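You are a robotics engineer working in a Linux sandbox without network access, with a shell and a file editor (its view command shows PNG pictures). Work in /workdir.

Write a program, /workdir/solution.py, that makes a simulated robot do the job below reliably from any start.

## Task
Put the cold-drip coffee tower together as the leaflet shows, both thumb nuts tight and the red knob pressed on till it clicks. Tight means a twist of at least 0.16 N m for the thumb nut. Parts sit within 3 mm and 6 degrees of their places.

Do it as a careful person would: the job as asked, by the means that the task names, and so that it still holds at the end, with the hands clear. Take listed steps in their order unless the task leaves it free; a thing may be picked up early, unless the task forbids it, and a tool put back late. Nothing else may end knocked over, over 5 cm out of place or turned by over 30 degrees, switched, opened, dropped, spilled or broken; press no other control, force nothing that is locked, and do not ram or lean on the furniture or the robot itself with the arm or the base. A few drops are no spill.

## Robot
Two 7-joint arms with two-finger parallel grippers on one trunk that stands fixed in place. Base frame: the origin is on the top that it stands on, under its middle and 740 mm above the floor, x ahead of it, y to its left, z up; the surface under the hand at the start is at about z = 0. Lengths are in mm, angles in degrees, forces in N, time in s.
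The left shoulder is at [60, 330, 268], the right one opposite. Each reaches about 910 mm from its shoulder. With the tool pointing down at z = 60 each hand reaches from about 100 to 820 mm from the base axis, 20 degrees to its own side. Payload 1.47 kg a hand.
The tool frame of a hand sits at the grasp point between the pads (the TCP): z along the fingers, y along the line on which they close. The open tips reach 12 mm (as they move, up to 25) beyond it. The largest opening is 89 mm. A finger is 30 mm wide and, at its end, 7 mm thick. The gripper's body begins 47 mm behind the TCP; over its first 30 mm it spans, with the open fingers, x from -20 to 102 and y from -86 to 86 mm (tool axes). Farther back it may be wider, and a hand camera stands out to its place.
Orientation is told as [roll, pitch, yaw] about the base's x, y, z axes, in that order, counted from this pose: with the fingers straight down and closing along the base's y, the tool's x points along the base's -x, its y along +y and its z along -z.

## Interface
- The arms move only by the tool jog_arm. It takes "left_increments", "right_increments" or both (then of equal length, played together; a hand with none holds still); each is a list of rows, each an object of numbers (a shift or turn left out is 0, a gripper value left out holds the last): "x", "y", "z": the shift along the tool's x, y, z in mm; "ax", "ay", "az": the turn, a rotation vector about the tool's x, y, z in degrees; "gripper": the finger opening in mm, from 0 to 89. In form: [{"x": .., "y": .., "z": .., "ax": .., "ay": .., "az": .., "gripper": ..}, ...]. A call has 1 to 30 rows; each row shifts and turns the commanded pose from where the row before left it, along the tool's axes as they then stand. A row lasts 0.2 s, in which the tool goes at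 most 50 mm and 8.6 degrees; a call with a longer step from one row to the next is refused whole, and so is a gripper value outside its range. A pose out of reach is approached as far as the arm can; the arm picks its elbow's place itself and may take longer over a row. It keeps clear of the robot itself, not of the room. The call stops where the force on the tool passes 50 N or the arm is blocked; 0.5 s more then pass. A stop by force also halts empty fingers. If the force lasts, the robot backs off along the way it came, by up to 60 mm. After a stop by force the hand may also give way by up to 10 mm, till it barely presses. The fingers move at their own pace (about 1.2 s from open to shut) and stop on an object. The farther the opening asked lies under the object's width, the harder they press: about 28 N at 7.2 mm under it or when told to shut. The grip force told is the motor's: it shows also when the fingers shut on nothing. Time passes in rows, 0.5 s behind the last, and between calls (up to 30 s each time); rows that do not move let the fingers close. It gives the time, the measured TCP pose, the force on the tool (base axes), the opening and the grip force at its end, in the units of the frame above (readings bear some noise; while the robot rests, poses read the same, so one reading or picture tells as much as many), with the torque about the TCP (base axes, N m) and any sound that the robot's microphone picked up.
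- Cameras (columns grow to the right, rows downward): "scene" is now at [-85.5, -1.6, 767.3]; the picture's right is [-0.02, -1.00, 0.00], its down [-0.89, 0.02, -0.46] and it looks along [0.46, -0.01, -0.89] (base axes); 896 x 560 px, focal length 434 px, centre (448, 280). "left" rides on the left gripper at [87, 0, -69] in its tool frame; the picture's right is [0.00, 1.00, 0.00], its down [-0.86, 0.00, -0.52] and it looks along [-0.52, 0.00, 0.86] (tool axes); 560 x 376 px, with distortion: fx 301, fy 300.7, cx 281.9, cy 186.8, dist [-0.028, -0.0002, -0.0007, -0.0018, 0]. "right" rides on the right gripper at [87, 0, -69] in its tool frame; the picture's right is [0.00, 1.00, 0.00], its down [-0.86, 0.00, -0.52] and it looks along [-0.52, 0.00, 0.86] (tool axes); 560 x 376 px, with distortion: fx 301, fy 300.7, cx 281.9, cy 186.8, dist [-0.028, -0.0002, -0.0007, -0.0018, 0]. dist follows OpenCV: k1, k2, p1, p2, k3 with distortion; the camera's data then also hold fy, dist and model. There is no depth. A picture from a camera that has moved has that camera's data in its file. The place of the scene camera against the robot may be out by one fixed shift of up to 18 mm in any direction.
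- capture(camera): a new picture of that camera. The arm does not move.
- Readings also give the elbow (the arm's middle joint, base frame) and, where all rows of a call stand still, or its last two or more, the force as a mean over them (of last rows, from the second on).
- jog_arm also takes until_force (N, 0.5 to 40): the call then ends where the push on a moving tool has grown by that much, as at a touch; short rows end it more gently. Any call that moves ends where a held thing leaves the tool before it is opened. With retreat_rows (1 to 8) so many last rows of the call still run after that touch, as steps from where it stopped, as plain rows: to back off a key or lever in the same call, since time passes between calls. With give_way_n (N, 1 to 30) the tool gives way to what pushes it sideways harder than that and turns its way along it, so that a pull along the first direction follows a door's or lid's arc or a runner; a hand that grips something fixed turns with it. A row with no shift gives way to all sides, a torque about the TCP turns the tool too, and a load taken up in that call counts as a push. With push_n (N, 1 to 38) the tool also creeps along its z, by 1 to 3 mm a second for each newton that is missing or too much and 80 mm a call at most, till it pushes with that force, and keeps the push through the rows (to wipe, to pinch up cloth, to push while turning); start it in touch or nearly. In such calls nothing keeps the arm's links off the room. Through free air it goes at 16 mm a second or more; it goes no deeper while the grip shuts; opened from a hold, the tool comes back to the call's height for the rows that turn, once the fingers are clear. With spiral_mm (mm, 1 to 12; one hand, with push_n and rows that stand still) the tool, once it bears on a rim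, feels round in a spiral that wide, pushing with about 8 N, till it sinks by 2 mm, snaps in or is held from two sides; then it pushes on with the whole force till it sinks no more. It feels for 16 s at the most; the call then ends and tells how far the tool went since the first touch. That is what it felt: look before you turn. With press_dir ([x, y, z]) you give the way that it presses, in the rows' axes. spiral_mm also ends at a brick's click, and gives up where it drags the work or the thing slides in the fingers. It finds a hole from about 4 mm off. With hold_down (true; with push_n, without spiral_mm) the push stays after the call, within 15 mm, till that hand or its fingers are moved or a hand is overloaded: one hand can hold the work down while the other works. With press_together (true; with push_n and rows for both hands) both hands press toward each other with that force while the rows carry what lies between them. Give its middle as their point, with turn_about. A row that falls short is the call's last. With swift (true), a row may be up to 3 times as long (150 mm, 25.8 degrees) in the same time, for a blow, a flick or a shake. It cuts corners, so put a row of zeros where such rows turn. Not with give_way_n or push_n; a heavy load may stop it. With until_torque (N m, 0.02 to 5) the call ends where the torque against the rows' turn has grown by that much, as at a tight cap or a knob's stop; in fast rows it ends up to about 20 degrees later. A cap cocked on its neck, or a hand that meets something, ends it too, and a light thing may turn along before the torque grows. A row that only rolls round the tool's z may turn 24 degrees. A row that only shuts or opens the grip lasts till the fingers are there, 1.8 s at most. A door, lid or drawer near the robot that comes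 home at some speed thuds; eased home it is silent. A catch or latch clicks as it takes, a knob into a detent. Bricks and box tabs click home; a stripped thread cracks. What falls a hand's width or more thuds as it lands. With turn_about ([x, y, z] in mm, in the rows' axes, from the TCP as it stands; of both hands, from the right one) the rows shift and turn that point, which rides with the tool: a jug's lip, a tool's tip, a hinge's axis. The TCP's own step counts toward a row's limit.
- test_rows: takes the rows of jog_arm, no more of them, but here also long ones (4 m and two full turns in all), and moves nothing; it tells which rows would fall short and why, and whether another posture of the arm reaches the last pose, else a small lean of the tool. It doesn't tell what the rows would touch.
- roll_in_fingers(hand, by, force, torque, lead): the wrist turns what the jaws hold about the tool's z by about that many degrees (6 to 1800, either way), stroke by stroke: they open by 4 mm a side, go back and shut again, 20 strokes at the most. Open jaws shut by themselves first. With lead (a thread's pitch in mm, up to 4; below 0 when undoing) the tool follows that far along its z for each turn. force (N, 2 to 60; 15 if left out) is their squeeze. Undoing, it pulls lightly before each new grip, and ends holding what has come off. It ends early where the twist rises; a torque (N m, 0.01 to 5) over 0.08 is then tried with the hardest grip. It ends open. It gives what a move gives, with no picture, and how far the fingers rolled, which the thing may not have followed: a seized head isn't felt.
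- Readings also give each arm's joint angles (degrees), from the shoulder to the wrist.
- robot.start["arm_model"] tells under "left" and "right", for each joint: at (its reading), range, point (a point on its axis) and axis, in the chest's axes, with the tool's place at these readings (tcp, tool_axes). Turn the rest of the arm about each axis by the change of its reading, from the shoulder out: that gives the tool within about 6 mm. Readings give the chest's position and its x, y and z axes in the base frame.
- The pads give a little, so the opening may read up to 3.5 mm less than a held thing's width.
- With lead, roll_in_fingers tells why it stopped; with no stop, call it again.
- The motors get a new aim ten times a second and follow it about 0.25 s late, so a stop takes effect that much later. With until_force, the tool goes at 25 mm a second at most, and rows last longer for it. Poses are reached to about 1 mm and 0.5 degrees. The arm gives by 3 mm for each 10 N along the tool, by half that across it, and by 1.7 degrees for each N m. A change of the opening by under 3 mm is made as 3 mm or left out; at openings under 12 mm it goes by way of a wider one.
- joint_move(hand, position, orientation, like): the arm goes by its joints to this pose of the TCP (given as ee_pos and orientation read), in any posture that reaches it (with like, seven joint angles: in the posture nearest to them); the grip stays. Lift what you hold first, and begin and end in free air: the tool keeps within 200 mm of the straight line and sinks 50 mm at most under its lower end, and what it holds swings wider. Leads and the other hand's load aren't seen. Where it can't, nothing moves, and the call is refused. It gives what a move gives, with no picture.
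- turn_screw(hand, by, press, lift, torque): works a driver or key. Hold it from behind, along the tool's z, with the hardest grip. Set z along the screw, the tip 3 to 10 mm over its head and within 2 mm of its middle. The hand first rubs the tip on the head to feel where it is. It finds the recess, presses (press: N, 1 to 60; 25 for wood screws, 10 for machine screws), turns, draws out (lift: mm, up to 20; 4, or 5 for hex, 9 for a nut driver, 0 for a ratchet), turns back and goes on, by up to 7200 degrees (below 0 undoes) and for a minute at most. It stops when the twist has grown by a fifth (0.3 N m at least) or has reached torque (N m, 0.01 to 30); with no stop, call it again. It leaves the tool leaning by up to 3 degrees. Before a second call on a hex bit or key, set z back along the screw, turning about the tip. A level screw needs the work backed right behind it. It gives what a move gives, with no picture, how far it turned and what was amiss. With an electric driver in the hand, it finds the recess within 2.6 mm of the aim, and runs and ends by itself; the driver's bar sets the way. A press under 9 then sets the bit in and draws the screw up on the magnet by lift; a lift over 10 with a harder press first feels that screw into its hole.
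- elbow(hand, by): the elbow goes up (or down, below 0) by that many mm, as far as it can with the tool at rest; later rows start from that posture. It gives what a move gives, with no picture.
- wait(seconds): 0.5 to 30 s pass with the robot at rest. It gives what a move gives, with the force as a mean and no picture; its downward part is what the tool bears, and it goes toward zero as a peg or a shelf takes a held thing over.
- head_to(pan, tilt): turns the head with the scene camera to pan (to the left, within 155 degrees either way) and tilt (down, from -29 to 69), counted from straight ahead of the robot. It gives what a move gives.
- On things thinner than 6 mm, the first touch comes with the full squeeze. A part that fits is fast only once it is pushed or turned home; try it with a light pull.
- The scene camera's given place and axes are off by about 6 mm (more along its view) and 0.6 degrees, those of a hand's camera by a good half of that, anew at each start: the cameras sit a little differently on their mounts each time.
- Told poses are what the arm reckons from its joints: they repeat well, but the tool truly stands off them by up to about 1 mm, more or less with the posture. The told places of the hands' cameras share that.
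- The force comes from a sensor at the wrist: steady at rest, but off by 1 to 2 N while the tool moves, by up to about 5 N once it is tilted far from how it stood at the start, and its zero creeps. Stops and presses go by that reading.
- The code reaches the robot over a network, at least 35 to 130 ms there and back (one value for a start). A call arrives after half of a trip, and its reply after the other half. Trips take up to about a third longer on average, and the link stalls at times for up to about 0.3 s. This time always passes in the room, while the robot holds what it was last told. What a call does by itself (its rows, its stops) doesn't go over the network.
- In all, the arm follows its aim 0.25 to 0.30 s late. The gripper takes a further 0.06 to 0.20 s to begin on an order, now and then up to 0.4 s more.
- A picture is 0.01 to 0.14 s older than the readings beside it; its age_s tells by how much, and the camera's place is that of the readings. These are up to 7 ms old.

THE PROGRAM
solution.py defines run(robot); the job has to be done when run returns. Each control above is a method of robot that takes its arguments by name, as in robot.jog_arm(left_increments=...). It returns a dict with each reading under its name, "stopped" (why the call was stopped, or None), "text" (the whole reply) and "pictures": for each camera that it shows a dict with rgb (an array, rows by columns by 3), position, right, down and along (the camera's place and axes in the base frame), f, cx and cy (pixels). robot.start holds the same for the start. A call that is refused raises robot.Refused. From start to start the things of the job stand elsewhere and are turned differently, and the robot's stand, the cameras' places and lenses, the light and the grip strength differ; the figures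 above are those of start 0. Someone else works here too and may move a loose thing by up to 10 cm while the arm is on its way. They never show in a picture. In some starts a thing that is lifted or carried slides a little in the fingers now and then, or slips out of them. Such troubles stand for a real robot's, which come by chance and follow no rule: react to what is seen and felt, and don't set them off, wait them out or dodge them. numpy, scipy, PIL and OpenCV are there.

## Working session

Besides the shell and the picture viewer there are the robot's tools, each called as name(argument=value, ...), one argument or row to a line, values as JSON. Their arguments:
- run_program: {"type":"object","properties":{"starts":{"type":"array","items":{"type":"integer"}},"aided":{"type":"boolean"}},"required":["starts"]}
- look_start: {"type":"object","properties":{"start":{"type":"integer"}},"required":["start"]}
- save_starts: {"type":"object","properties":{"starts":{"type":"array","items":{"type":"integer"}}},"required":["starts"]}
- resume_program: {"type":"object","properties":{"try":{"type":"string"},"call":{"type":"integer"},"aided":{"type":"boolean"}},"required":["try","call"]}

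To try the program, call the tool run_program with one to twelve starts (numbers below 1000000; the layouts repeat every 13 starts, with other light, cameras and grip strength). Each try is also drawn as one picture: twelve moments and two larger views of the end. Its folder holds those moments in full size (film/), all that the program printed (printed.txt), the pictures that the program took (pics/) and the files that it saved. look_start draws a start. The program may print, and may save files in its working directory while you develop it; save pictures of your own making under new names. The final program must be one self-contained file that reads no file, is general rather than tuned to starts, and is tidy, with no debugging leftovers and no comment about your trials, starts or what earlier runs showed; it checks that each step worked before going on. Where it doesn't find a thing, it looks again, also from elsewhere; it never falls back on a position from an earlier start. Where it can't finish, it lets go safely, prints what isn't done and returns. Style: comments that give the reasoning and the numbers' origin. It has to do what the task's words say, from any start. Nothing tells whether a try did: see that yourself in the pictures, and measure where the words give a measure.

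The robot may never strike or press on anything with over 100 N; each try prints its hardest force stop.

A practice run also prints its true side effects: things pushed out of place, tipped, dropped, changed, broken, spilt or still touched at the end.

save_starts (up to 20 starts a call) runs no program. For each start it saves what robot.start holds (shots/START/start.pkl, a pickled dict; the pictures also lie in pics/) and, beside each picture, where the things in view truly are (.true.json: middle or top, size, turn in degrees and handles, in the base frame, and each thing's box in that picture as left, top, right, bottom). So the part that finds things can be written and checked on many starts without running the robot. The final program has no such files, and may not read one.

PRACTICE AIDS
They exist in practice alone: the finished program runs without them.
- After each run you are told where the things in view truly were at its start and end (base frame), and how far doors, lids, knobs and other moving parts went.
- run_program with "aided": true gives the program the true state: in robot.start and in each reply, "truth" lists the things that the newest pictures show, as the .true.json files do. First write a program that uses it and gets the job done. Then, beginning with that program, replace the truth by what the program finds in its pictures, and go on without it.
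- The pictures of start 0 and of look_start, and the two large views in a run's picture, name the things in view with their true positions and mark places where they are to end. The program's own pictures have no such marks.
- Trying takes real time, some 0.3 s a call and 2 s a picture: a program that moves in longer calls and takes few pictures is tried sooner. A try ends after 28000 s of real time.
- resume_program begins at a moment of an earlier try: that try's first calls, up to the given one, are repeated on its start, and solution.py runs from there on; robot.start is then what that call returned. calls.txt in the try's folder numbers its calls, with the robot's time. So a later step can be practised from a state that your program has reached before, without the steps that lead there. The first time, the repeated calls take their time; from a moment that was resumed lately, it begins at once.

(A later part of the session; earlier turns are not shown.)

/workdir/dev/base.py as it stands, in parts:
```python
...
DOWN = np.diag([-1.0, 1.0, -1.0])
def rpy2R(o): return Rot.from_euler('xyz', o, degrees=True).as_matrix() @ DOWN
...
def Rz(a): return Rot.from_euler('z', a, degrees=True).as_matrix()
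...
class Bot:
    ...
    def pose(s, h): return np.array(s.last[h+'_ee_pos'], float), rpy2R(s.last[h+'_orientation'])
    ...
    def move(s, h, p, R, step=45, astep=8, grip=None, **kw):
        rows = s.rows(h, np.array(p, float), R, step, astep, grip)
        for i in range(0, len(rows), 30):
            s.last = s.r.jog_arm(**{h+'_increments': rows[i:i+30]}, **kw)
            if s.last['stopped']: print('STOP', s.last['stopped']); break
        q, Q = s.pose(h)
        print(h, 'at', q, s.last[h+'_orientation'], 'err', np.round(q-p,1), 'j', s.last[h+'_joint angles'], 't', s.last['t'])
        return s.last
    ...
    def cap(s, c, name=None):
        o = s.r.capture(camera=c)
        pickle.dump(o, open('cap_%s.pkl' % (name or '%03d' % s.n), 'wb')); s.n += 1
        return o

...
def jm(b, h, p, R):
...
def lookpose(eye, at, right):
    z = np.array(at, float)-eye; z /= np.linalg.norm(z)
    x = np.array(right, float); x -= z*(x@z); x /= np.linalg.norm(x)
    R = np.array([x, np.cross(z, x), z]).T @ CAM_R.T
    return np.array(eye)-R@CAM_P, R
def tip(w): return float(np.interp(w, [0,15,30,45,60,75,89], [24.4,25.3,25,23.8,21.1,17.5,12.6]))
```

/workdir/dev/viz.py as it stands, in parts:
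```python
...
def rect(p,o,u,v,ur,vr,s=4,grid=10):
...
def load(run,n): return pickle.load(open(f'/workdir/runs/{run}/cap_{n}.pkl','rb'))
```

View /workdir/tmp/a.png

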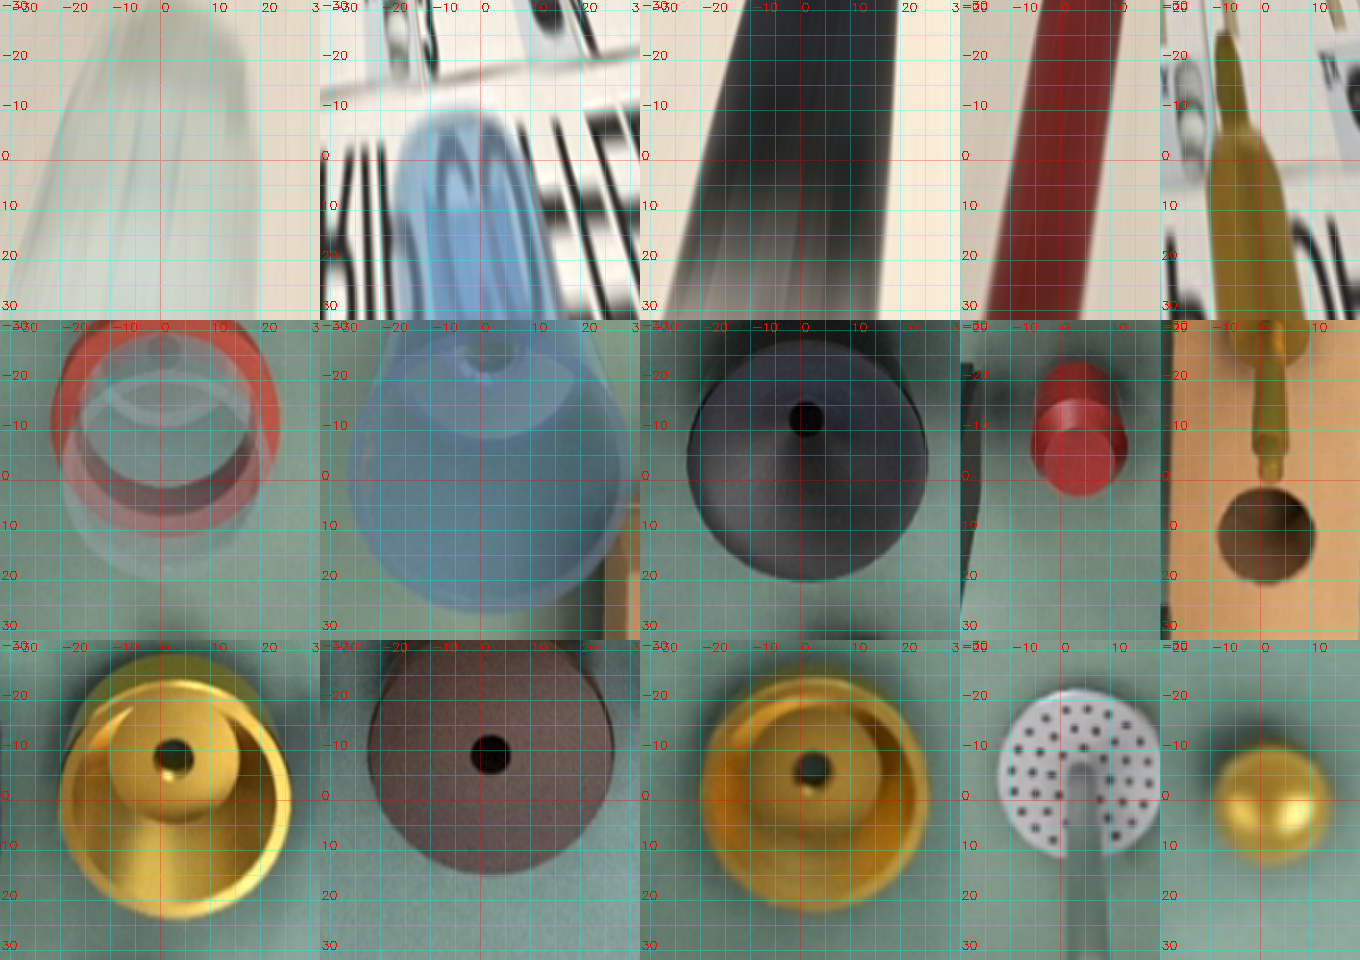

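View /workdir/tmp/b.png

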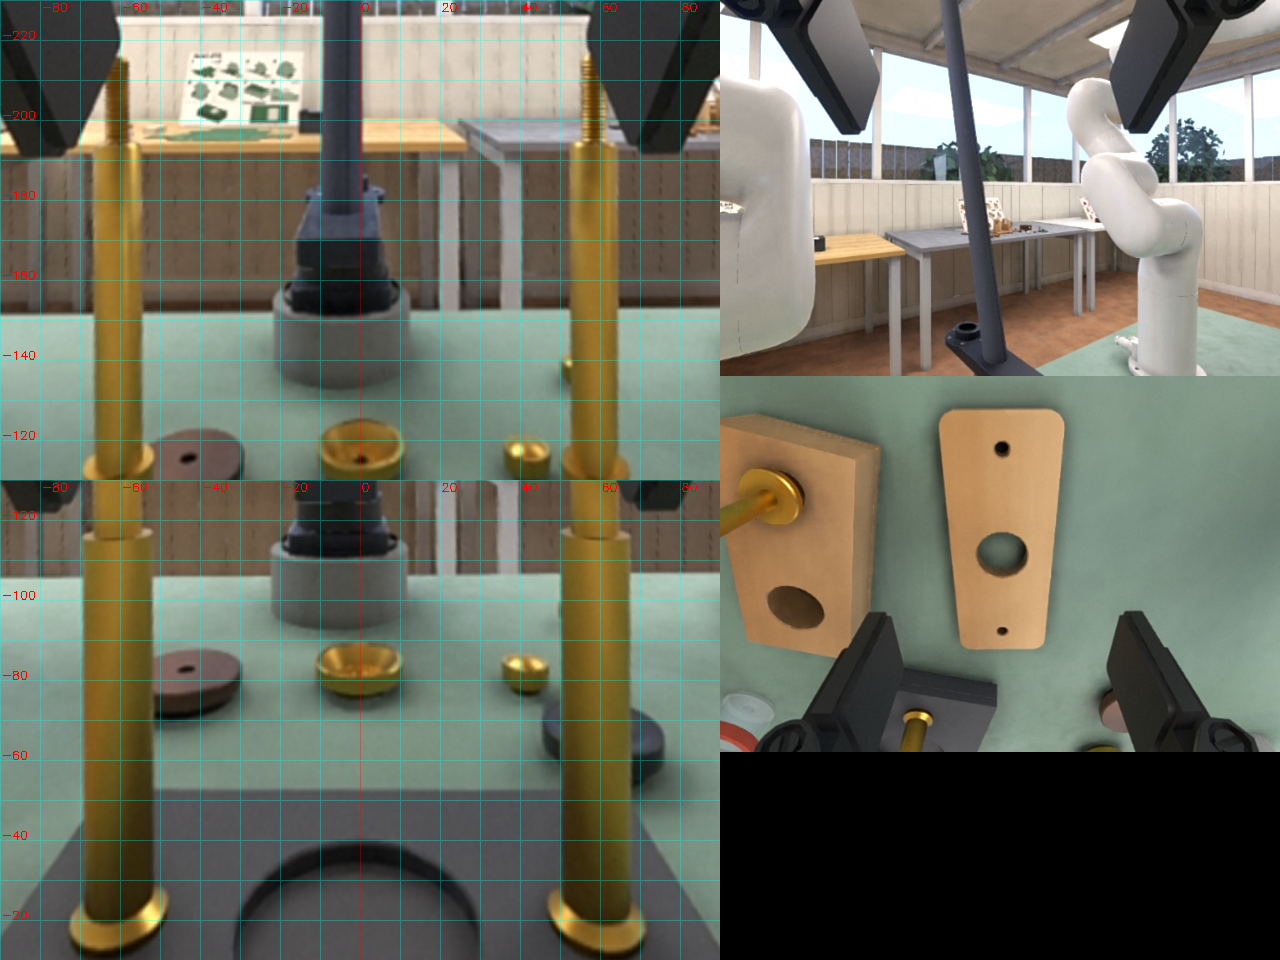

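```bash
cd /workdir
cat dev/base.py > solution.py; cat >> solution.py <<'E'
import sys
def toolR(cam): return Rz(cam+180)@DOWN
def grip(b, h, w):
    b.last = b.r.jog_arm(**{h+'_increments': [{'gripper': w}]}); return b.last[h+'_grip_width']
def run(robot):
    sys.stdout = open('log.txt', 'w')
    b = Bot(robot)
    T = {}
    for t in robot.start['truth']: T.setdefault(t['name'], t)
    park = {'left': [300, 330, 480], 'right': [300, -330, 480]}
    jm(b, 'left', park['left'], toolR(0)); jm(b, 'right', park['right'], toolR(0))
    b.cap('scene', 'park')
    h = 'right'; R = toolR(30)
    jm(b, h, [380, -100, 330], R)
    def show(tag): print('P', tag, b.last[h+'_ee_pos'], b.last[h+'_orientation'], b.last[h+'_force'], b.last['t'])
    for tgt in ([380, -100, 300], [400, -130, 280]):
        b.move(h, tgt, R); show('moved')
        for i in range(2): b.last = robot.wait(seconds=.5); show('wait')
        for i in range(4): b.move(h, tgt, R); show('corr')
    for i in range(6): b.last = robot.jog_arm(right_increments=[{'x': .3}]); show('x+.3')
    for i in range(6): b.last = robot.jog_arm(right_increments=[{'x': -.3}]); show('x-.3')
    for i in range(3): b.last = robot.jog_arm(right_increments=[{'x': 0}]); show('zero')
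    for i in range(6): b.last = robot.jog_arm(right_increments=[{'z': 1}]*3); show('z+3')
    for i in range(4): b.last = robot.jog_arm(right_increments=[{'z': -3}]*3); show('z-9')
    for i in range(3): b.last = robot.jog_arm(right_increments=[{'z': 2}]*5, until_force=5); show('z+10 uf')
    for nm, eye, at in (('m1',[40,-200,170],[0,0,110]),):
        p, Q = lookpose(np.array(eye, float), at, np.cross([0,0,1], np.array(at)-eye))
    p, Q = lookpose(np.array([260., -260, 260]), [0, 0, 110], [-1, -1, 0])
    jm(b, h, p+[0, 0, 100], Q); b.move(h, p, Q); b.cap(h, 'm2'); b.move(h, p+[0, 0, 100], Q)
    jm(b, 'right', park['right'], toolR(0))
    jobs = [('glass carafe','left',58,32,90),('thumb nut','left',24,6,0),('walnut shelf','left',58,2.5,T['walnut shelf']['yaw']), ('valve knob','left',20,6,0),('spreader dish','left',46,7,0),('drip valve','right',8,60,-90),('tank lid','right',56,8,0), ('beech shelf','right',58,2.5,T['beech shelf']['yaw'])]
    for name, h, w, zt, cam in jobs:
        o = 'left' if h == 'right' else 'right'; sg = 1 if h == 'left' else -1
        tr = b.cap('scene', 'tmp').get('truth', []); c = [t for t in tr if t['name'] == name] or [T[name]]
        c = np.array(max(c, key=lambda t: np.hypot(t['centre'][0]-60, t['centre'][1]-330*sg))['centre'])
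        R = toolR(cam); nm = name.split()[-1] if 'shelf' not in name else name.split()[0]
        if np.hypot(c[0]-60, c[1]-330*sg) < 205: continue
        zt = zt+tip(w)
        jm(b, h, [c[0], c[1], 330], R)
        b.move(h, [c[0], c[1], zt+70], R, grip=min(89, w+22)); b.cap(h, nm+'_pre')
        b.move(h, [c[0], c[1], zt], R, step=20, until_force=8); b.cap(h, nm+'_at')
        print('W', name, grip(b, h, max(0, w-10)), b.last[h+'_gripper_force'], b.last[h+'_force'])
        b.move(h, [c[0], c[1], 360], R, step=30); b.cap(h, nm+'_held')
        S = np.array([470, 20*sg, 340+zt-c[2]])
        if name == 'drip valve': S[2] = 345
        p, Q = lookpose(np.array([305, 20*sg, 340.]), [470, 20*sg, 340], [0, 1, 0])
        if 'shelf' in name: S[0] += 30
        jm(b, h, S, toolR(0)); jm(b, o, p+[-60, -30*sg, 0], Q); b.move(o, p, Q); b.last = robot.wait(seconds=.5)
        x = b.cap(o, nm+'_side'); pickle.dump(b.last, open('cap_%s_side_r.pkl' % nm, 'wb'))
        if name != 'drip valve':
            Q2 = Rot.from_euler('x', -65*sg, degrees=True).as_matrix()@toolR(0)
            p2, Q3 = lookpose(np.array([400, -125*sg, 320.]), [470, 0*sg, 335], np.cross([0,0,1],[70,125*sg,0]))
            b.move(o, p+[-60, -80*sg, 0], Q); b.move(h, [470, 30*sg, 350], Q2); jm(b, o, p2+[-20, -40*sg, 0], Q3); b.move(o, p2, Q3); b.last = robot.wait(seconds=.5)
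            x = b.cap(o, nm+'_under'); pickle.dump(b.last, open('cap_%s_under_r.pkl' % nm, 'wb'))
            b.move(o, p2+[-30, -60*sg, 0], Q3)
        else: b.move(o, p+[-60, -30*sg, 0], Q)
        jm(b, o, park[o], toolR(0)); b.move(h, S, toolR(0))
        jm(b, h, [c[0], c[1], 360], R); b.move(h, [c[0], c[1], zt+35], R, step=30); b.move(h, [c[0], c[1], zt], R, step=4, until_force=5)
        grip(b, h, min(89, w+14)); b.move(h, [c[0], c[1], 330], R); jm(b, h, park[h], toolR(0))
    sys.stdout.close(); sys.stdout = sys.__stdout__
E
```

```text
(no output)
```

run_program(
  starts=[1],
  aided=true,
)

```text
start 1: the program ran to its end; ended at 455 s after 277 calls; force stops 0; side effects: none; picture: runs/007_start1/film.png
truly, at the start (base frame, mm): tower base middle [331.0, -3.0, 109.0], turned -89.0 degrees; glass carafe middle [375.0, 135.0, 31.0], turned -95.0 degrees; drip funnel middle [470.0, 74.0, 9.0], turned 78.0 degrees; walnut shelf middle [300.0, 274.0, 5.0], turned 107.0 degrees; grounds cylinder middle [462.0, 240.0, 29.0], turned -66.0 degrees; spreader dish middle [213.0, 51.0, 8.0], turned 176.0 degrees; beech shelf middle [312.0, -369.0, 5.0], turned -144.0 degrees; water tank middle [473.0, -104.0, 39.0], turned -95.0 degrees; drip valve middle [386.0, -242.0, 60.0], turned -88.0 degrees; tank lid middle [165.0, -120.0, 8.0], turned 94.0 degrees; thumb nut middle [90.0, 225.0, 9.0], turned 78.0 degrees; thumb nut middle [218.0, 126.0, 9.0], turned 28.0 degrees; valve knob middle [58.0, -201.0, 8.0], turned 75.0 degrees; leaflet middle [659.0, 18.0, 133.0], turned -79.0 degrees; draining holder middle [385.0, -202.0, 16.0], turned -88.0 degrees
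truly, at the end (base frame, mm): tower base middle [331.0, -3.0, 109.0], turned -89.0 degrees; glass carafe middle [375.0, 135.0, 31.0], turned -95.0 degrees; drip funnel middle [470.0, 74.0, 9.0], turned 78.0 degrees; walnut shelf middle [300.0, 275.0, 5.0], turned 107.0 degrees; grounds cylinder middle [462.0, 240.0, 29.0], turned -66.0 degrees; stemmed filter middle [86.0, -7.0, 36.0], turned 170.0 degrees; spreader dish middle [211.0, 51.0, 8.0], turned 176.0 degrees; beech shelf middle [311.0, -369.0, 5.0], turned -144.0 degrees; water tank middle [473.0, -104.0, 39.0], turned -95.0 degrees; drip valve middle [386.0, -241.0, 60.0], turned -88.0 degrees; tank lid middle [165.0, -120.0, 8.0], turned 94.0 degrees; thumb nut middle [90.0, 225.0, 9.0], turned 78.0 degrees; thumb nut middle [217.0, 127.0, 9.0], turned 28.0 degrees; valve knob middle [58.0, -201.0, 8.0], turned 75.0 degrees
```

```bash
cd /workdir; grep -h '^P\|^W\|REFUSED' runs/007_start1/log.txt
```

```text
P moved [380.4, -100.8, 301.2] [0.1, 0.3, -149.9] [0.1, -0.4, -0.1] 10.1
P wait [380.4, -100.7, 300.3] [0.1, 0.4, -150.4] [0.1, -0.1, -0.1] 11.2
P wait [380.4, -100.7, 300.3] [0.1, 0.3, -150.4] [0.0, -0.1, -0.1] 12.3
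P corr [380.6, -99.4, 300.0] [0.1, 0.3, -149.9] [0.1, -0.1, -0.1] 13.2
P corr [379.6, -100.6, 300.2] [-0.2, -0.1, -149.9] [0.3, -0.4, 0.0] 14.0
P corr [379.5, -99.1, 300.0] [0.2, -0.4, -149.9] [0.1, -0.3, -0.4] 14.9
P corr [380.7, -100.7, 299.9] [-0.2, -0.1, -149.9] [0.2, -0.3, 0.1] 15.7
P moved [399.6, -130.3, 279.9] [-0.1, 0.2, -150.2] [0.4, -0.2, 0.1] 16.6
P wait [399.4, -129.9, 280.2] [0.0, 0.3, -150.2] [0.4, 0.0, 0.0] 17.7
P wait [399.4, -129.9, 280.1] [0.0, 0.3, -150.2] [0.5, -0.1, 0.2] 18.9
P corr [400.5, -130.1, 280.1] [0.0, 0.3, -150.2] [0.4, 0.1, -0.1] 19.7
P corr [399.9, -129.6, 280.3] [0.2, -0.4, -149.7] [0.3, 0.0, -0.1] 20.6
P corr [400.5, -130.8, 279.7] [-0.3, -0.2, -150.2] [0.2, -0.1, 0.1] 21.4
P corr [399.3, -129.7, 279.8] [0.0, 0.2, -150.2] [0.0, 0.1, 0.0] 22.3
P x+.3 [399.5, -129.7, 279.9] [0.0, 0.3, -150.2] [0.1, 0.1, 0.0] 23.1
P x+.3 [399.5, -129.7, 279.9] [0.0, 0.2, -150.2] [0.1, 0.1, 0.0] 24.0
P x+.3 [400.7, -129.7, 279.6] [0.0, 0.3, -150.2] [0.3, -0.2, -0.1] 24.9
P x+.3 [400.6, -128.6, 279.9] [0.0, 0.3, -150.2] [0.0, -0.1, 0.1] 25.7
P x+.3 [400.6, -128.7, 279.9] [0.0, 0.2, -150.2] [0.0, -0.1, 0.0] 26.6
P x+.3 [400.6, -128.7, 279.9] [0.0, 0.2, -150.2] [0.1, -0.3, 0.1] 27.4
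P x-.3 [400.6, -128.7, 279.9] [0.0, 0.2, -150.2] [0.0, -0.3, 0.1] 28.3
P x-.3 [400.6, -128.7, 279.9] [0.0, 0.2, -150.2] [0.2, -0.3, 0.0] 29.2
P x-.3 [400.6, -128.7, 279.9] [0.0, 0.2, -150.2] [0.1, -0.1, 0.1] 30.1
P x-.3 [400.6, -128.7, 279.9] [0.0, 0.3, -150.2] [0.2, -0.2, 0.1] 30.9
P x-.3 [399.5, -129.9, 279.8] [0.0, 0.2, -150.2] [0.2, -0.4, 0.0] 31.8
P x-.3 [399.5, -129.8, 279.8] [0.0, 0.2, -150.2] [0.2, -0.3, 0.1] 32.6
P zero [399.5, -129.8, 279.8] [0.0, 0.2, -150.2] [0.1, -0.2, -0.1] 33.5
P zero [399.5, -129.8, 279.8] [0.0, 0.2, -150.2] [0.3, -0.2, 0.0] 34.3
P zero [399.5, -129.8, 279.8] [0.0, 0.2, -150.2] [0.2, -0.3, 0.0] 35.2
P z+3 [399.5, -129.5, 277.2] [0.0, 0.2, -150.2] [0.3, 0.2, -0.1] 36.5
P z+3 [399.9, -129.5, 274.1] [0.0, 0.2, -150.2] [0.1, -0.1, -0.1] 37.7
P z+3 [400.0, -129.4, 271.5] [0.0, 0.2, -150.2] [0.4, 0.0, 0.1] 39.0
P z+3 [399.6, -129.8, 267.9] [0.0, 0.2, -150.2] [0.1, -0.1, -0.1] 40.2
P z+3 [399.7, -129.5, 265.6] [0.0, 0.3, -150.2] [0.3, -0.2, -0.2] 41.5
P z+3 [400.1, -129.5, 262.0] [0.0, 0.2, -150.2] [0.1, -0.1, -0.1] 42.7
P z-9 [399.7, -129.4, 270.9] [0.0, 0.3, -150.2] [0.2, 0.3, -0.1] 44.0
P z-9 [399.8, -129.7, 280.1] [0.0, 0.3, -150.2] [0.4, -0.1, -0.2] 45.2
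P z-9 [399.6, -129.7, 289.3] [0.0, 0.3, -150.2] [0.0, -0.3, 0.0] 46.7
P z-9 [399.6, -129.8, 298.7] [0.0, 0.3, -150.2] [0.3, -0.2, -0.1] 47.9
P z+10 uf [399.6, -129.8, 288.4] [0.0, 0.2, -150.2] [0.0, -0.2, 0.1] 49.6
P z+10 uf [399.6, -129.8, 278.2] [0.0, 0.2, -150.2] [0.2, -0.1, -0.2] 51.2
P z+10 uf [399.2, -129.6, 267.6] [0.0, 0.2, -150.2] [0.2, 0.0, -0.2] 52.9
W glass carafe 57.7 25.4 [-0.3, 0.2, 0.5]
W thumb nut 24.2 24.9 [0.4, 0.2, 0.4]
W walnut shelf 58.1 25.7 [-0.7, 0.5, 0.7]
REFUSED left [np.float64(58.0), np.float64(-201.0), 330] it found no way there; nothing moved
W valve knob 10.1 0.1 [-0.4, 0.3, 0.0]
REFUSED left [np.float64(58.0), np.float64(-201.0), 360] it found no way there; nothing moved
W spreader dish 46.0 25.0 [-0.6, 0.2, 0.2]
W drip valve 8.2 27.9 [0.5, 0.0, -0.7]
W tank lid 56.2 23.0 [0.6, -0.1, -0.2]
W beech shelf 58.1 25.7 [-0.1, 0.5, -0.1]
```

```bash
cd /workdir
python3 - <<'E'
import sys; sys.path.insert(0,'dev')
from viz import *
A='007_start1'
def side(run,nm,h,ur,vr,s=5):
    o='left' if h=='right' else 'right'
    r=load(run,nm+'_side_r'); p=load(run,nm+'_side')['pictures'][o]; R=rpy2R(r[h+'_orientation'])
    return rect(p,r[h+'_ee_pos'],R[:,1],R[:,2],ur,vr,s=s,grid=5)
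def under(run,nm,h,z,s=5,w=32,v=32):
    o='left' if h=='right' else 'right'
    r=load(run,nm+'_under_r'); p=load(run,nm+'_under')['pictures'][o]; R=rpy2R(r[h+'_orientation'])
    return rect(p,np.array(r[h+'_ee_pos'])+z*R[:,2],R[:,0],R[:,1],(-w,w),(-v,v),s=s,grid=5)
def pad(im,w): return np.hstack([im,np.zeros((im.shape[0],w-im.shape[1],3),np.uint8)])
r1=np.hstack([side(A,'carafe','left',(-40,40),(-15,60)),side(A,'nut','left',(-22,22),(-15,60)),side(A,'valve','right',(-20,20),(-35,40)),under(A,'nut','left',31,w=20,v=37.5),under(A,'carafe','left',53,w=36,v=37.5)])
r2=np.hstack([under(A,'dish','left',30,w=28),under(A,'lid','right',30),under(A,'walnut','left',24,w=78)])
r3=np.hstack([under(A,'beech','right',24,w=78),load(A,'m2')['pictures']['right']['rgb'][::-1,::-1,::-1][:320]])
cv2.imwrite('tmp/a.png',np.vstack([pad(r,1400) for r in (r1,r2,r3)]))
E
```

```text
(no output)
```

View /workdir/tmp/a.png

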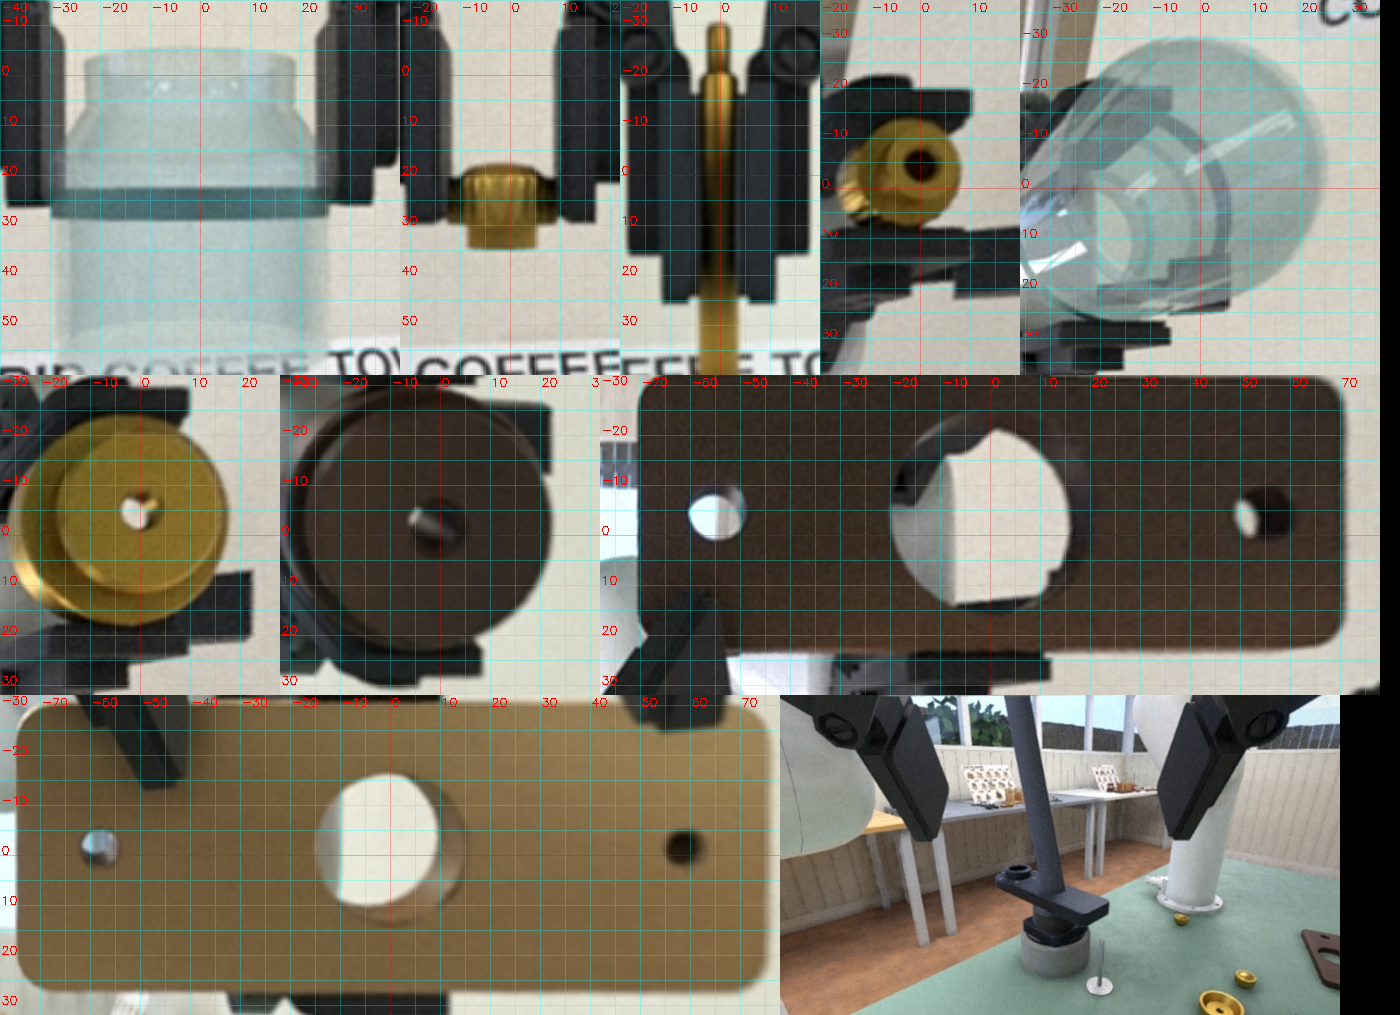

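```bash
cd /workdir; python3 - <<'E'
import sys; sys.path.insert(0,'dev')
from viz import *
p=load('007_start1','m2')['pictures']['right']
a=rect(p,[0,-24,0],[1,0,0],[0,0,-1],(-110,130),(-190,30),s=2.5,grid=10)
q=load('006_start8','t1')['pictures']['right']
b=rect(q,[80,0,0],[0,1,0],[0,0,-1],(-80,80),(-190,30),s=2.5,grid=10)
s=load('007_start1','park')['pictures']['scene']['rgb'][:550,150:750,::-1]
cv2.imwrite('tmp/a.png',np.hstack([a,b,s]))
E
```

```text
(no output)
```

View /workdir/tmp/a.png

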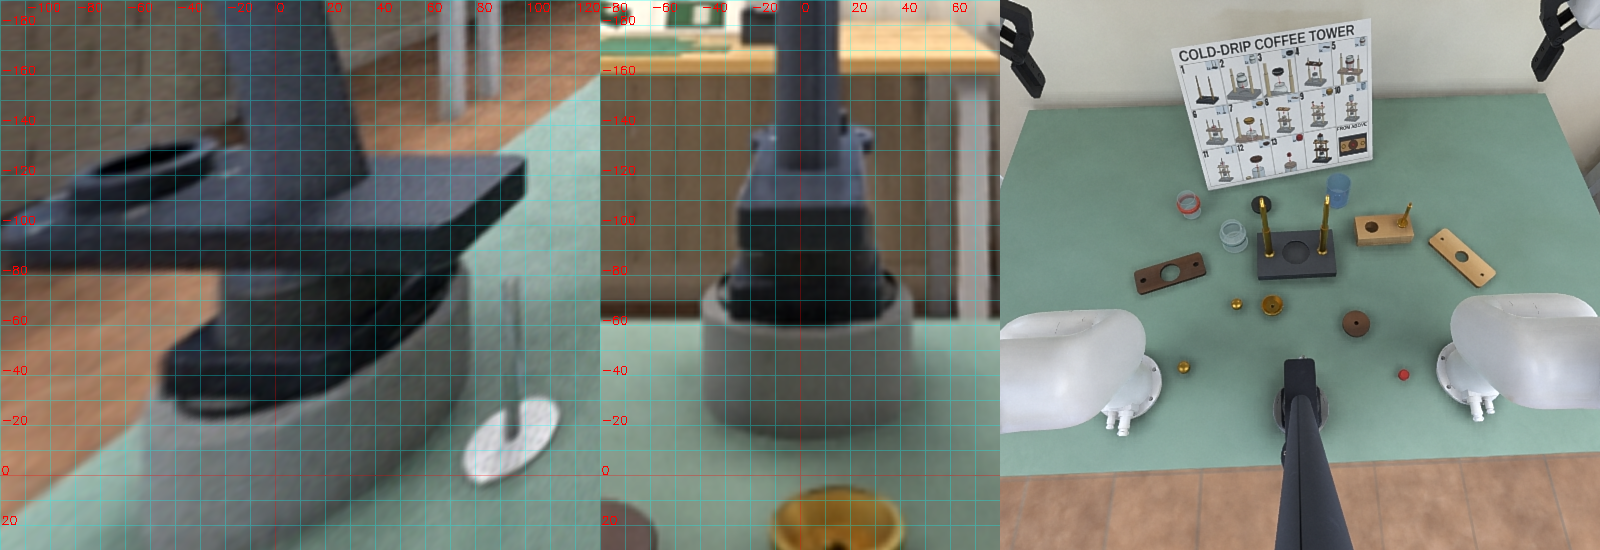

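```bash
cd /workdir
cat dev/base.py > solution.py; cat >> solution.py <<'E'
import sys
def toolR(cam): return Rz(cam+180)@DOWN
def run(robot):
    sys.stdout = open('log.txt', 'w')
    b = Bot(robot)
    T = {}
    for t in robot.start['truth']: T.setdefault(t['name'], t)
    def cap(c, n):
        if c != 'scene': b.last = robot.wait(seconds=.5)
        o = robot.capture(camera=c); o['state'] = b.last; pickle.dump(o, open('cap_%s.pkl' % n, 'wb'))
    park = {'left': [290, 330, 540], 'right': [290, -330, 540]}
    b.last = robot.jog_arm(left_increments=[{'z': -(400-b.pose('left')[0][2])/4}]*4, right_increments=[{'z': -(400-b.pose('right')[0][2])/4}]*4)
    jm(b, 'left', park['left'], toolR(0)); jm(b, 'right', park['right'], toolR(0))
    b.last = robot.head_to(pan=0, tilt=62); cap('scene', 'park')
    c = np.array(T['tower base']['centre'])
    for h, sg in (('left', 1), ('right', -1)):
        cap(h, h+'_park')
        az = np.degrees(np.arctan2(c[1]-330*sg, c[0]-60))
        jm(b, h, [c[0], c[1], 380], toolR(az-120)); cap(h, h+'_0')
        for i, (a, g) in enumerate(((-120, 89), (-40, 89), (40, 89), (120, 89))):
            b.move(h, [c[0], c[1], 270], toolR(az+a), grip=g, astep=8.4); cap(h, h+'_%d' % (i+1))
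        d = np.array([np.cos(np.radians(az)), np.sin(np.radians(az))])
        b.move(h, [c[0]-70*d[0], c[1]-70*d[1], 280], toolR(az+120), grip=40); cap(h, h+'_5')
        b.move(h, [c[0]-70*d[0], c[1]-70*d[1], 400], toolR(az+60), grip=89)
        jm(b, h, [190, 50*sg, 330], toolR(0)); cap(h, h+'_mast')
        jm(b, h, park[h], toolR(0))
    sys.stdout.close(); sys.stdout = sys.__stdout__
E
```

```text
(no output)
```

run_program(
  starts=[13,16,17,18,20,23],
  aided=true,
)

```text
start 13: the program ran to its end; ended at 69 s after 55 calls; force stops 0; side effects: none; picture: runs/008_start13/film.png
truly, at the start (base frame, mm): tower base middle [350.0, 20.0, 109.0], turned -1.0 degrees; glass carafe middle [299.0, 352.0, 31.0], turned 104.0 degrees; drip funnel middle [331.0, -118.0, 9.0], turned -163.0 degrees; walnut shelf middle [419.0, 277.0, 5.0], turned -105.0 degrees; grounds cylinder middle [365.0, 130.0, 29.0], turned -6.0 degrees; stemmed filter middle [88.0, 128.0, 36.0], turned -76.0 degrees; spreader dish middle [197.0, -19.0, 8.0], turned -46.0 degrees; beech shelf middle [294.0, -271.0, 5.0], turned -128.0 degrees; water tank middle [201.0, -282.0, 39.0], turned -125.0 degrees; drip valve middle [416.0, -207.0, 60.0], turned -115.0 degrees; tank lid middle [171.0, -132.0, 8.0], turned 64.0 degrees; thumb nut middle [152.0, 199.0, 9.0], turned 23.0 degrees; thumb nut middle [527.0, -265.0, 9.0], turned -122.0 degrees; valve knob middle [275.0, 144.0, 8.0], turned -122.0 degrees; draining holder middle [433.0, -171.0, 16.0], turned -115.0 degrees; leaflet middle [655.0, 76.0, 133.0], turned -100.0 degrees
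truly, at the end (base frame, mm): tower base middle [350.0, 20.0, 109.0], turned -1.0 degrees; glass carafe middle [299.0, 352.0, 31.0], turned 104.0 degrees; drip funnel middle [331.0, -118.0, 9.0], turned -163.0 degrees; walnut shelf middle [419.0, 277.0, 5.0], turned -105.0 degrees; grounds cylinder middle [365.0, 130.0, 29.0], turned -6.0 degrees; stemmed filter middle [88.0, 128.0, 36.0], turned -76.0 degrees; spreader dish middle [197.0, -19.0, 8.0], turned -46.0 degrees; beech shelf middle [294.0, -271.0, 5.0], turned -128.0 degrees; water tank middle [201.0, -282.0, 39.0], turned -125.0 degrees; drip valve middle [416.0, -207.0, 60.0], turned -115.0 degrees; tank lid middle [171.0, -132.0, 8.0], turned 64.0 degrees; thumb nut middle [152.0, 199.0, 9.0], turned 23.0 degrees; thumb nut middle [527.0, -265.0, 9.0], turned -122.0 degrees; valve knob middle [275.0, 144.0, 8.0], turned -122.0 degrees

start 16: the program ran to its end; ended at 70 s after 55 calls; force stops 0; side effects: none; picture: runs/008_start16/film.png
truly, at the start (base frame, mm): tower base middle [500.0, 71.0, 109.0], turned 55.0 degrees; glass carafe middle [317.0, 186.0, 31.0], turned -153.0 degrees; drip funnel middle [625.0, -135.0, 9.0], turned 82.0 degrees; walnut shelf middle [265.0, -24.0, 5.0], turned -3.0 degrees; grounds cylinder middle [151.0, 60.0, 29.0], turned -113.0 degrees; stemmed filter middle [278.0, -247.0, 36.0], turned 18.0 degrees; spreader dish middle [257.0, 96.0, 8.0], turned 149.0 degrees; beech shelf middle [492.0, -144.0, 5.0], turned -161.0 degrees; water tank middle [777.0, 20.0, 39.0], turned 75.0 degrees; drip valve middle [714.0, 137.0, 60.0], turned -5.0 degrees; tank lid middle [715.0, -79.0, 8.0], turned 116.0 degrees; thumb nut middle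 [631.0, 6.0, 9.0], turned -94.0 degrees; thumb nut middle [294.0, -113.0, 9.0], turned -120.0 degrees; valve knob middle [618.0, -78.0, 8.0], turned 83.0 degrees; leaflet middle [431.0, 357.0, 133.0], turned -3.0 degrees; draining holder middle [675.0, 140.0, 16.0], turned -5.0 degrees
truly, at the end (base frame, mm): tower base middle [500.0, 71.0, 109.0], turned 55.0 degrees; glass carafe middle [317.0, 186.0, 31.0], turned -153.0 degrees; drip funnel middle [625.0, -135.0, 9.0], turned 82.0 degrees; walnut shelf middle [265.0, -24.0, 5.0], turned -3.0 degrees; grounds cylinder middle [151.0, 60.0, 29.0], turned -113.0 degrees; stemmed filter middle [278.0, -247.0, 36.0], turned 18.0 degrees; spreader dish middle [257.0, 96.0, 8.0], turned 149.0 degrees; beech shelf middle [492.0, -144.0, 5.0], turned -161.0 degrees; water tank middle [777.0, 20.0, 39.0], turned 75.0 degrees; drip valve middle [714.0, 137.0, 60.0], turned -5.0 degrees; tank lid middle [715.0, -79.0, 8.0], turned 116.0 degrees; thumb nut middle [631.0, 6.0, 9.0], turned -94.0 degrees; thumb nut middle [294.0, -113.0, 9.0], turned -120.0 degrees; valve knob middle [618.0, -78.0, 8.0], turned 83.0 degrees

start 17: the program ran to its end; ended at 68 s after 55 calls; force stops 0; side effects: none; picture: runs/008_start17/film.png
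truly, at the start (base frame, mm): tower base middle [220.0, 86.0, 109.0], turned -6.0 degrees; glass carafe middle [299.0, 416.0, 31.0], turned -19.0 degrees; drip funnel middle [385.0, 87.0, 9.0], turned -88.0 degrees; walnut shelf middle [247.0, 260.0, 5.0], turned -86.0 degrees; grounds cylinder middle [248.0, -28.0, 29.0], turned -25.0 degrees; stemmed filter middle [406.0, 279.0, 36.0], turned -65.0 degrees; spreader dish middle [39.0, -117.0, 8.0], turned 175.0 degrees; beech shelf middle [194.0, -142.0, 5.0], turned -173.0 degrees; water tank middle [227.0, -116.0, 49.0], turned 71.0 degrees; drip valve middle [334.0, -170.0, 60.0], turned -90.0 degrees; tank lid middle [248.0, -238.0, 8.0], turned -175.0 degrees; thumb nut middle [402.0, -71.0, 9.0], turned 7.0 degrees; thumb nut middle [165.0, 252.0, 9.0], turned -124.0 degrees; valve knob middle [161.0, -23.0, 8.0], turned -106.0 degrees; leaflet middle [602.0, -50.0, 133.0], turned -82.0 degrees; draining holder middle [333.0, -130.0, 16.0], turned -90.0 degrees
truly, at the end (base frame, mm): tower base middle [220.0, 86.0, 109.0], turned -6.0 degrees; glass carafe middle [299.0, 416.0, 31.0], turned -19.0 degrees; drip funnel middle [385.0, 87.0, 9.0], turned -88.0 degrees; walnut shelf middle [247.0, 260.0, 5.0], turned -86.0 degrees; grounds cylinder middle [248.0, -28.0, 29.0], turned -25.0 degrees; stemmed filter middle [406.0, 279.0, 36.0], turned -65.0 degrees; spreader dish middle [39.0, -117.0, 8.0], turned 175.0 degrees; beech shelf middle [194.0, -142.0, 5.0], turned -173.0 degrees; water tank middle [227.0, -116.0, 49.0], turned 71.0 degrees; drip valve middle [334.0, -170.0, 60.0], turned -90.0 degrees; tank lid middle [248.0, -238.0, 8.0], turned -175.0 degrees; thumb nut middle [402.0,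 -71.0, 9.0], turned 7.0 degrees; thumb nut middle [165.0, 252.0, 9.0], turned -124.0 degrees; valve knob middle [161.0, -23.0, 8.0], turned -106.0 degrees

start 18: the program ran to its end; ended at 72 s after 55 calls; force stops 0; side effects: none; picture: runs/008_start18/film.png
truly, at the start (base frame, mm): tower base middle [340.0, 189.0, 109.0], turned -88.0 degrees; drip funnel middle [225.0, 271.0, 9.0], turned 179.0 degrees; walnut shelf middle [464.0, 215.0, 5.0], turned 104.0 degrees; grounds cylinder middle [489.0, 489.0, 29.0], turned -30.0 degrees; stemmed filter middle [370.0, 462.0, 36.0], turned -168.0 degrees; spreader dish middle [288.0, 372.0, 8.0], turned -132.0 degrees; beech shelf middle [287.0, -55.0, 5.0], turned -78.0 degrees; water tank middle [364.0, 364.0, 39.0], turned -112.0 degrees; drip valve middle [388.0, -30.0, 60.0], turned -92.0 degrees; tank lid middle [134.0, -65.0, 8.0], turned -25.0 degrees; thumb nut middle [459.0, 97.0, 9.0], turned 6.0 degrees; thumb nut middle [147.0, 233.0, 9.0], turned -125.0 degrees; valve knob middle [57.0, 129.0, 8.0], turned -98.0 degrees; draining holder middle [389.0, 10.0, 16.0], turned -92.0 degrees; leaflet middle [659.0, 146.0, 133.0], turned -82.0 degrees
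truly, at the end (base frame, mm): tower base middle [340.0, 189.0, 109.0], turned -88.0 degrees; glass carafe middle [138.0, 422.0, 31.0], turned -141.0 degrees; drip funnel middle [225.0, 271.0, 9.0], turned 179.0 degrees; walnut shelf middle [464.0, 215.0, 5.0], turned 104.0 degrees; grounds cylinder middle [489.0, 489.0, 29.0], turned -30.0 degrees; stemmed filter middle [370.0, 462.0, 36.0], turned -168.0 degrees; spreader dish middle [288.0, 372.0, 8.0], turned -132.0 degrees; beech shelf middle [287.0, -55.0, 5.0], turned -78.0 degrees; water tank middle [364.0, 364.0, 39.0], turned -112.0 degrees; drip valve middle [388.0, -30.0, 60.0], turned -92.0 degrees; tank lid middle [134.0, -65.0, 8.0], turned -25.0 degrees; thumb nut middle [459.0, 97.0, 9.0], turned 6.0 degrees; thumb nut middle [147.0, 233.0, 9.0], turned -125.0 degrees; valve knob middle [57.0, 129.0, 8.0], turned -98.0 degrees

start 20: the program ran to its end; ended at 69 s after 55 calls; force stops 0; side effects: none; picture: runs/008_start20/film.png
truly, at the start (base frame, mm): tower base middle [325.0, 50.0, 109.0], turned -90.0 degrees; glass carafe middle [412.0, 215.0, 31.0], turned -36.0 degrees; drip funnel middle [376.0, 380.0, 9.0], turned 98.0 degrees; walnut shelf middle [295.0, 249.0, 5.0], turned -90.0 degrees; grounds cylinder middle [216.0, 259.0, 29.0], turned 172.0 degrees; stemmed filter middle [453.0, 351.0, 36.0], turned 80.0 degrees; spreader dish middle [67.0, 80.0, 8.0], turned 32.0 degrees; beech shelf middle [210.0, -237.0, 5.0], turned -34.0 degrees; water tank middle [174.0, 100.0, 39.0], turned 136.0 degrees; drip valve middle [368.0, -178.0, 60.0], turned -95.0 degrees; tank lid middle [458.0, 20.0, 8.0], turned -92.0 degrees; thumb nut middle [197.0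, 10.0, 9.0], turned 165.0 degrees; thumb nut middle [244.0, -75.0, 9.0], turned 31.0 degrees; draining holder middle [371.0, -138.0, 16.0], turned -95.0 degrees; leaflet middle [637.0, 37.0, 133.0], turned -97.0 degrees
truly, at the end (base frame, mm): tower base middle [325.0, 50.0, 109.0], turned -90.0 degrees; glass carafe middle [412.0, 215.0, 31.0], turned -36.0 degrees; drip funnel middle [376.0, 380.0, 9.0], turned 98.0 degrees; walnut shelf middle [295.0, 249.0, 5.0], turned -90.0 degrees; grounds cylinder middle [216.0, 259.0, 29.0], turned 172.0 degrees; stemmed filter middle [453.0, 351.0, 36.0], turned 80.0 degrees; spreader dish middle [67.0, 80.0, 8.0], turned 32.0 degrees; beech shelf middle [210.0, -237.0, 5.0], turned -34.0 degrees; water tank middle [174.0, 100.0, 39.0], turned 136.0 degrees; drip valve middle [368.0, -178.0, 60.0], turned -95.0 degrees; tank lid middle [458.0, 20.0, 8.0], turned -92.0 degrees; thumb nut middle [197.0, 10.0, 9.0], turned 165.0 degrees; thumb nut middle [244.0, -75.0, 9.0], turned 31.0 degrees; valve knob middle [93.0, 14.0, 8.0], turned -114.0 degrees

start 23: the program ran to its end; ended at 72 s after 55 calls; force stops 0; side effects: none; picture: runs/008_start23/film.png
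truly, at the start (base frame, mm): tower base middle [321.0, 93.0, 109.0], turned -86.0 degrees; glass carafe middle [323.0, 482.0, 31.0], turned -22.0 degrees; drip funnel middle [155.0, 105.0, 9.0], turned -149.0 degrees; walnut shelf middle [218.0, 290.0, 5.0], turned 120.0 degrees; grounds cylinder middle [451.0, 147.0, 29.0], turned 108.0 degrees; stemmed filter middle [48.0, 242.0, 36.0], turned 155.0 degrees; spreader dish middle [425.0, 309.0, 8.0], turned 102.0 degrees; beech shelf middle [249.0, -128.0, 5.0], turned -98.0 degrees; water tank middle [259.0, -85.0, 49.0], turned -33.0 degrees; drip valve middle [412.0, -134.0, 60.0], turned -102.0 degrees; tank lid middle [112.0, -92.0, 8.0], turned -116.0 degrees; thumb nut middle [454.0, 75.0, 9.0], turned 53.0 degrees; thumb nut middle [412.0, -218.0, 9.0], turned -68.0 degrees; valve knob middle [207.0, 43.0, 8.0], turned -62.0 degrees; draining holder middle [421.0, -95.0, 16.0], turned -102.0 degrees; leaflet middle [658.0, 76.0, 133.0], turned -87.0 degrees
truly, at the end (base frame, mm): tower base middle [321.0, 93.0, 109.0], turned -86.0 degrees; glass carafe middle [323.0, 482.0, 31.0], turned -22.0 degrees; drip funnel middle [155.0, 105.0, 9.0], turned -149.0 degrees; walnut shelf middle [218.0, 290.0, 5.0], turned 120.0 degrees; grounds cylinder middle [451.0, 147.0, 29.0], turned 108.0 degrees; stemmed filter middle [48.0, 242.0, 36.0], turned 155.0 degrees; spreader dish middle [425.0, 309.0, 8.0], turned 102.0 degrees; beech shelf middle [249.0, -128.0, 5.0], turned -98.0 degrees; water tank middle [259.0, -85.0, 49.0], turned -33.0 degrees; drip valve middle [412.0, -134.0, 60.0], turned -102.0 degrees; tank lid middle [112.0, -92.0, 8.0], turned -116.0 degrees; thumb nut middle [454.0, 75.0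, 9.0], turned 53.0 degrees; thumb nut middle [412.0, -218.0, 9.0], turned -68.0 degrees; valve knob middle [207.0, 43.0, 8.0], turned -62.0 degrees
```

```bash
cd /workdir; grep -h 'REFUSED\|STOP' runs/008*/log.txt; ls runs
```

```text
002_start1
003_start8
004_start8
006_start1
006_start8
007_start1
008_start13
008_start16
008_start17
008_start18
008_start20
008_start23
```

```bash
cd /workdir
python3 - <<'E'
import sys; sys.path.insert(0,'dev')
from viz import *
L=lambda s,n: load(f'008_start{s}',n)['pictures'][n.split('_')[0]]['rgb'][:,:,::-1]
cv2.imwrite('tmp/a.png',np.vstack([np.hstack([L(13,'left_1'),L(13,'left_2'),L(13,'left_5')]),np.hstack([L(16,'right_0'),L(17,'right_3'),L(20,'left_mast')])]))
E
```

```text
(no output)
```

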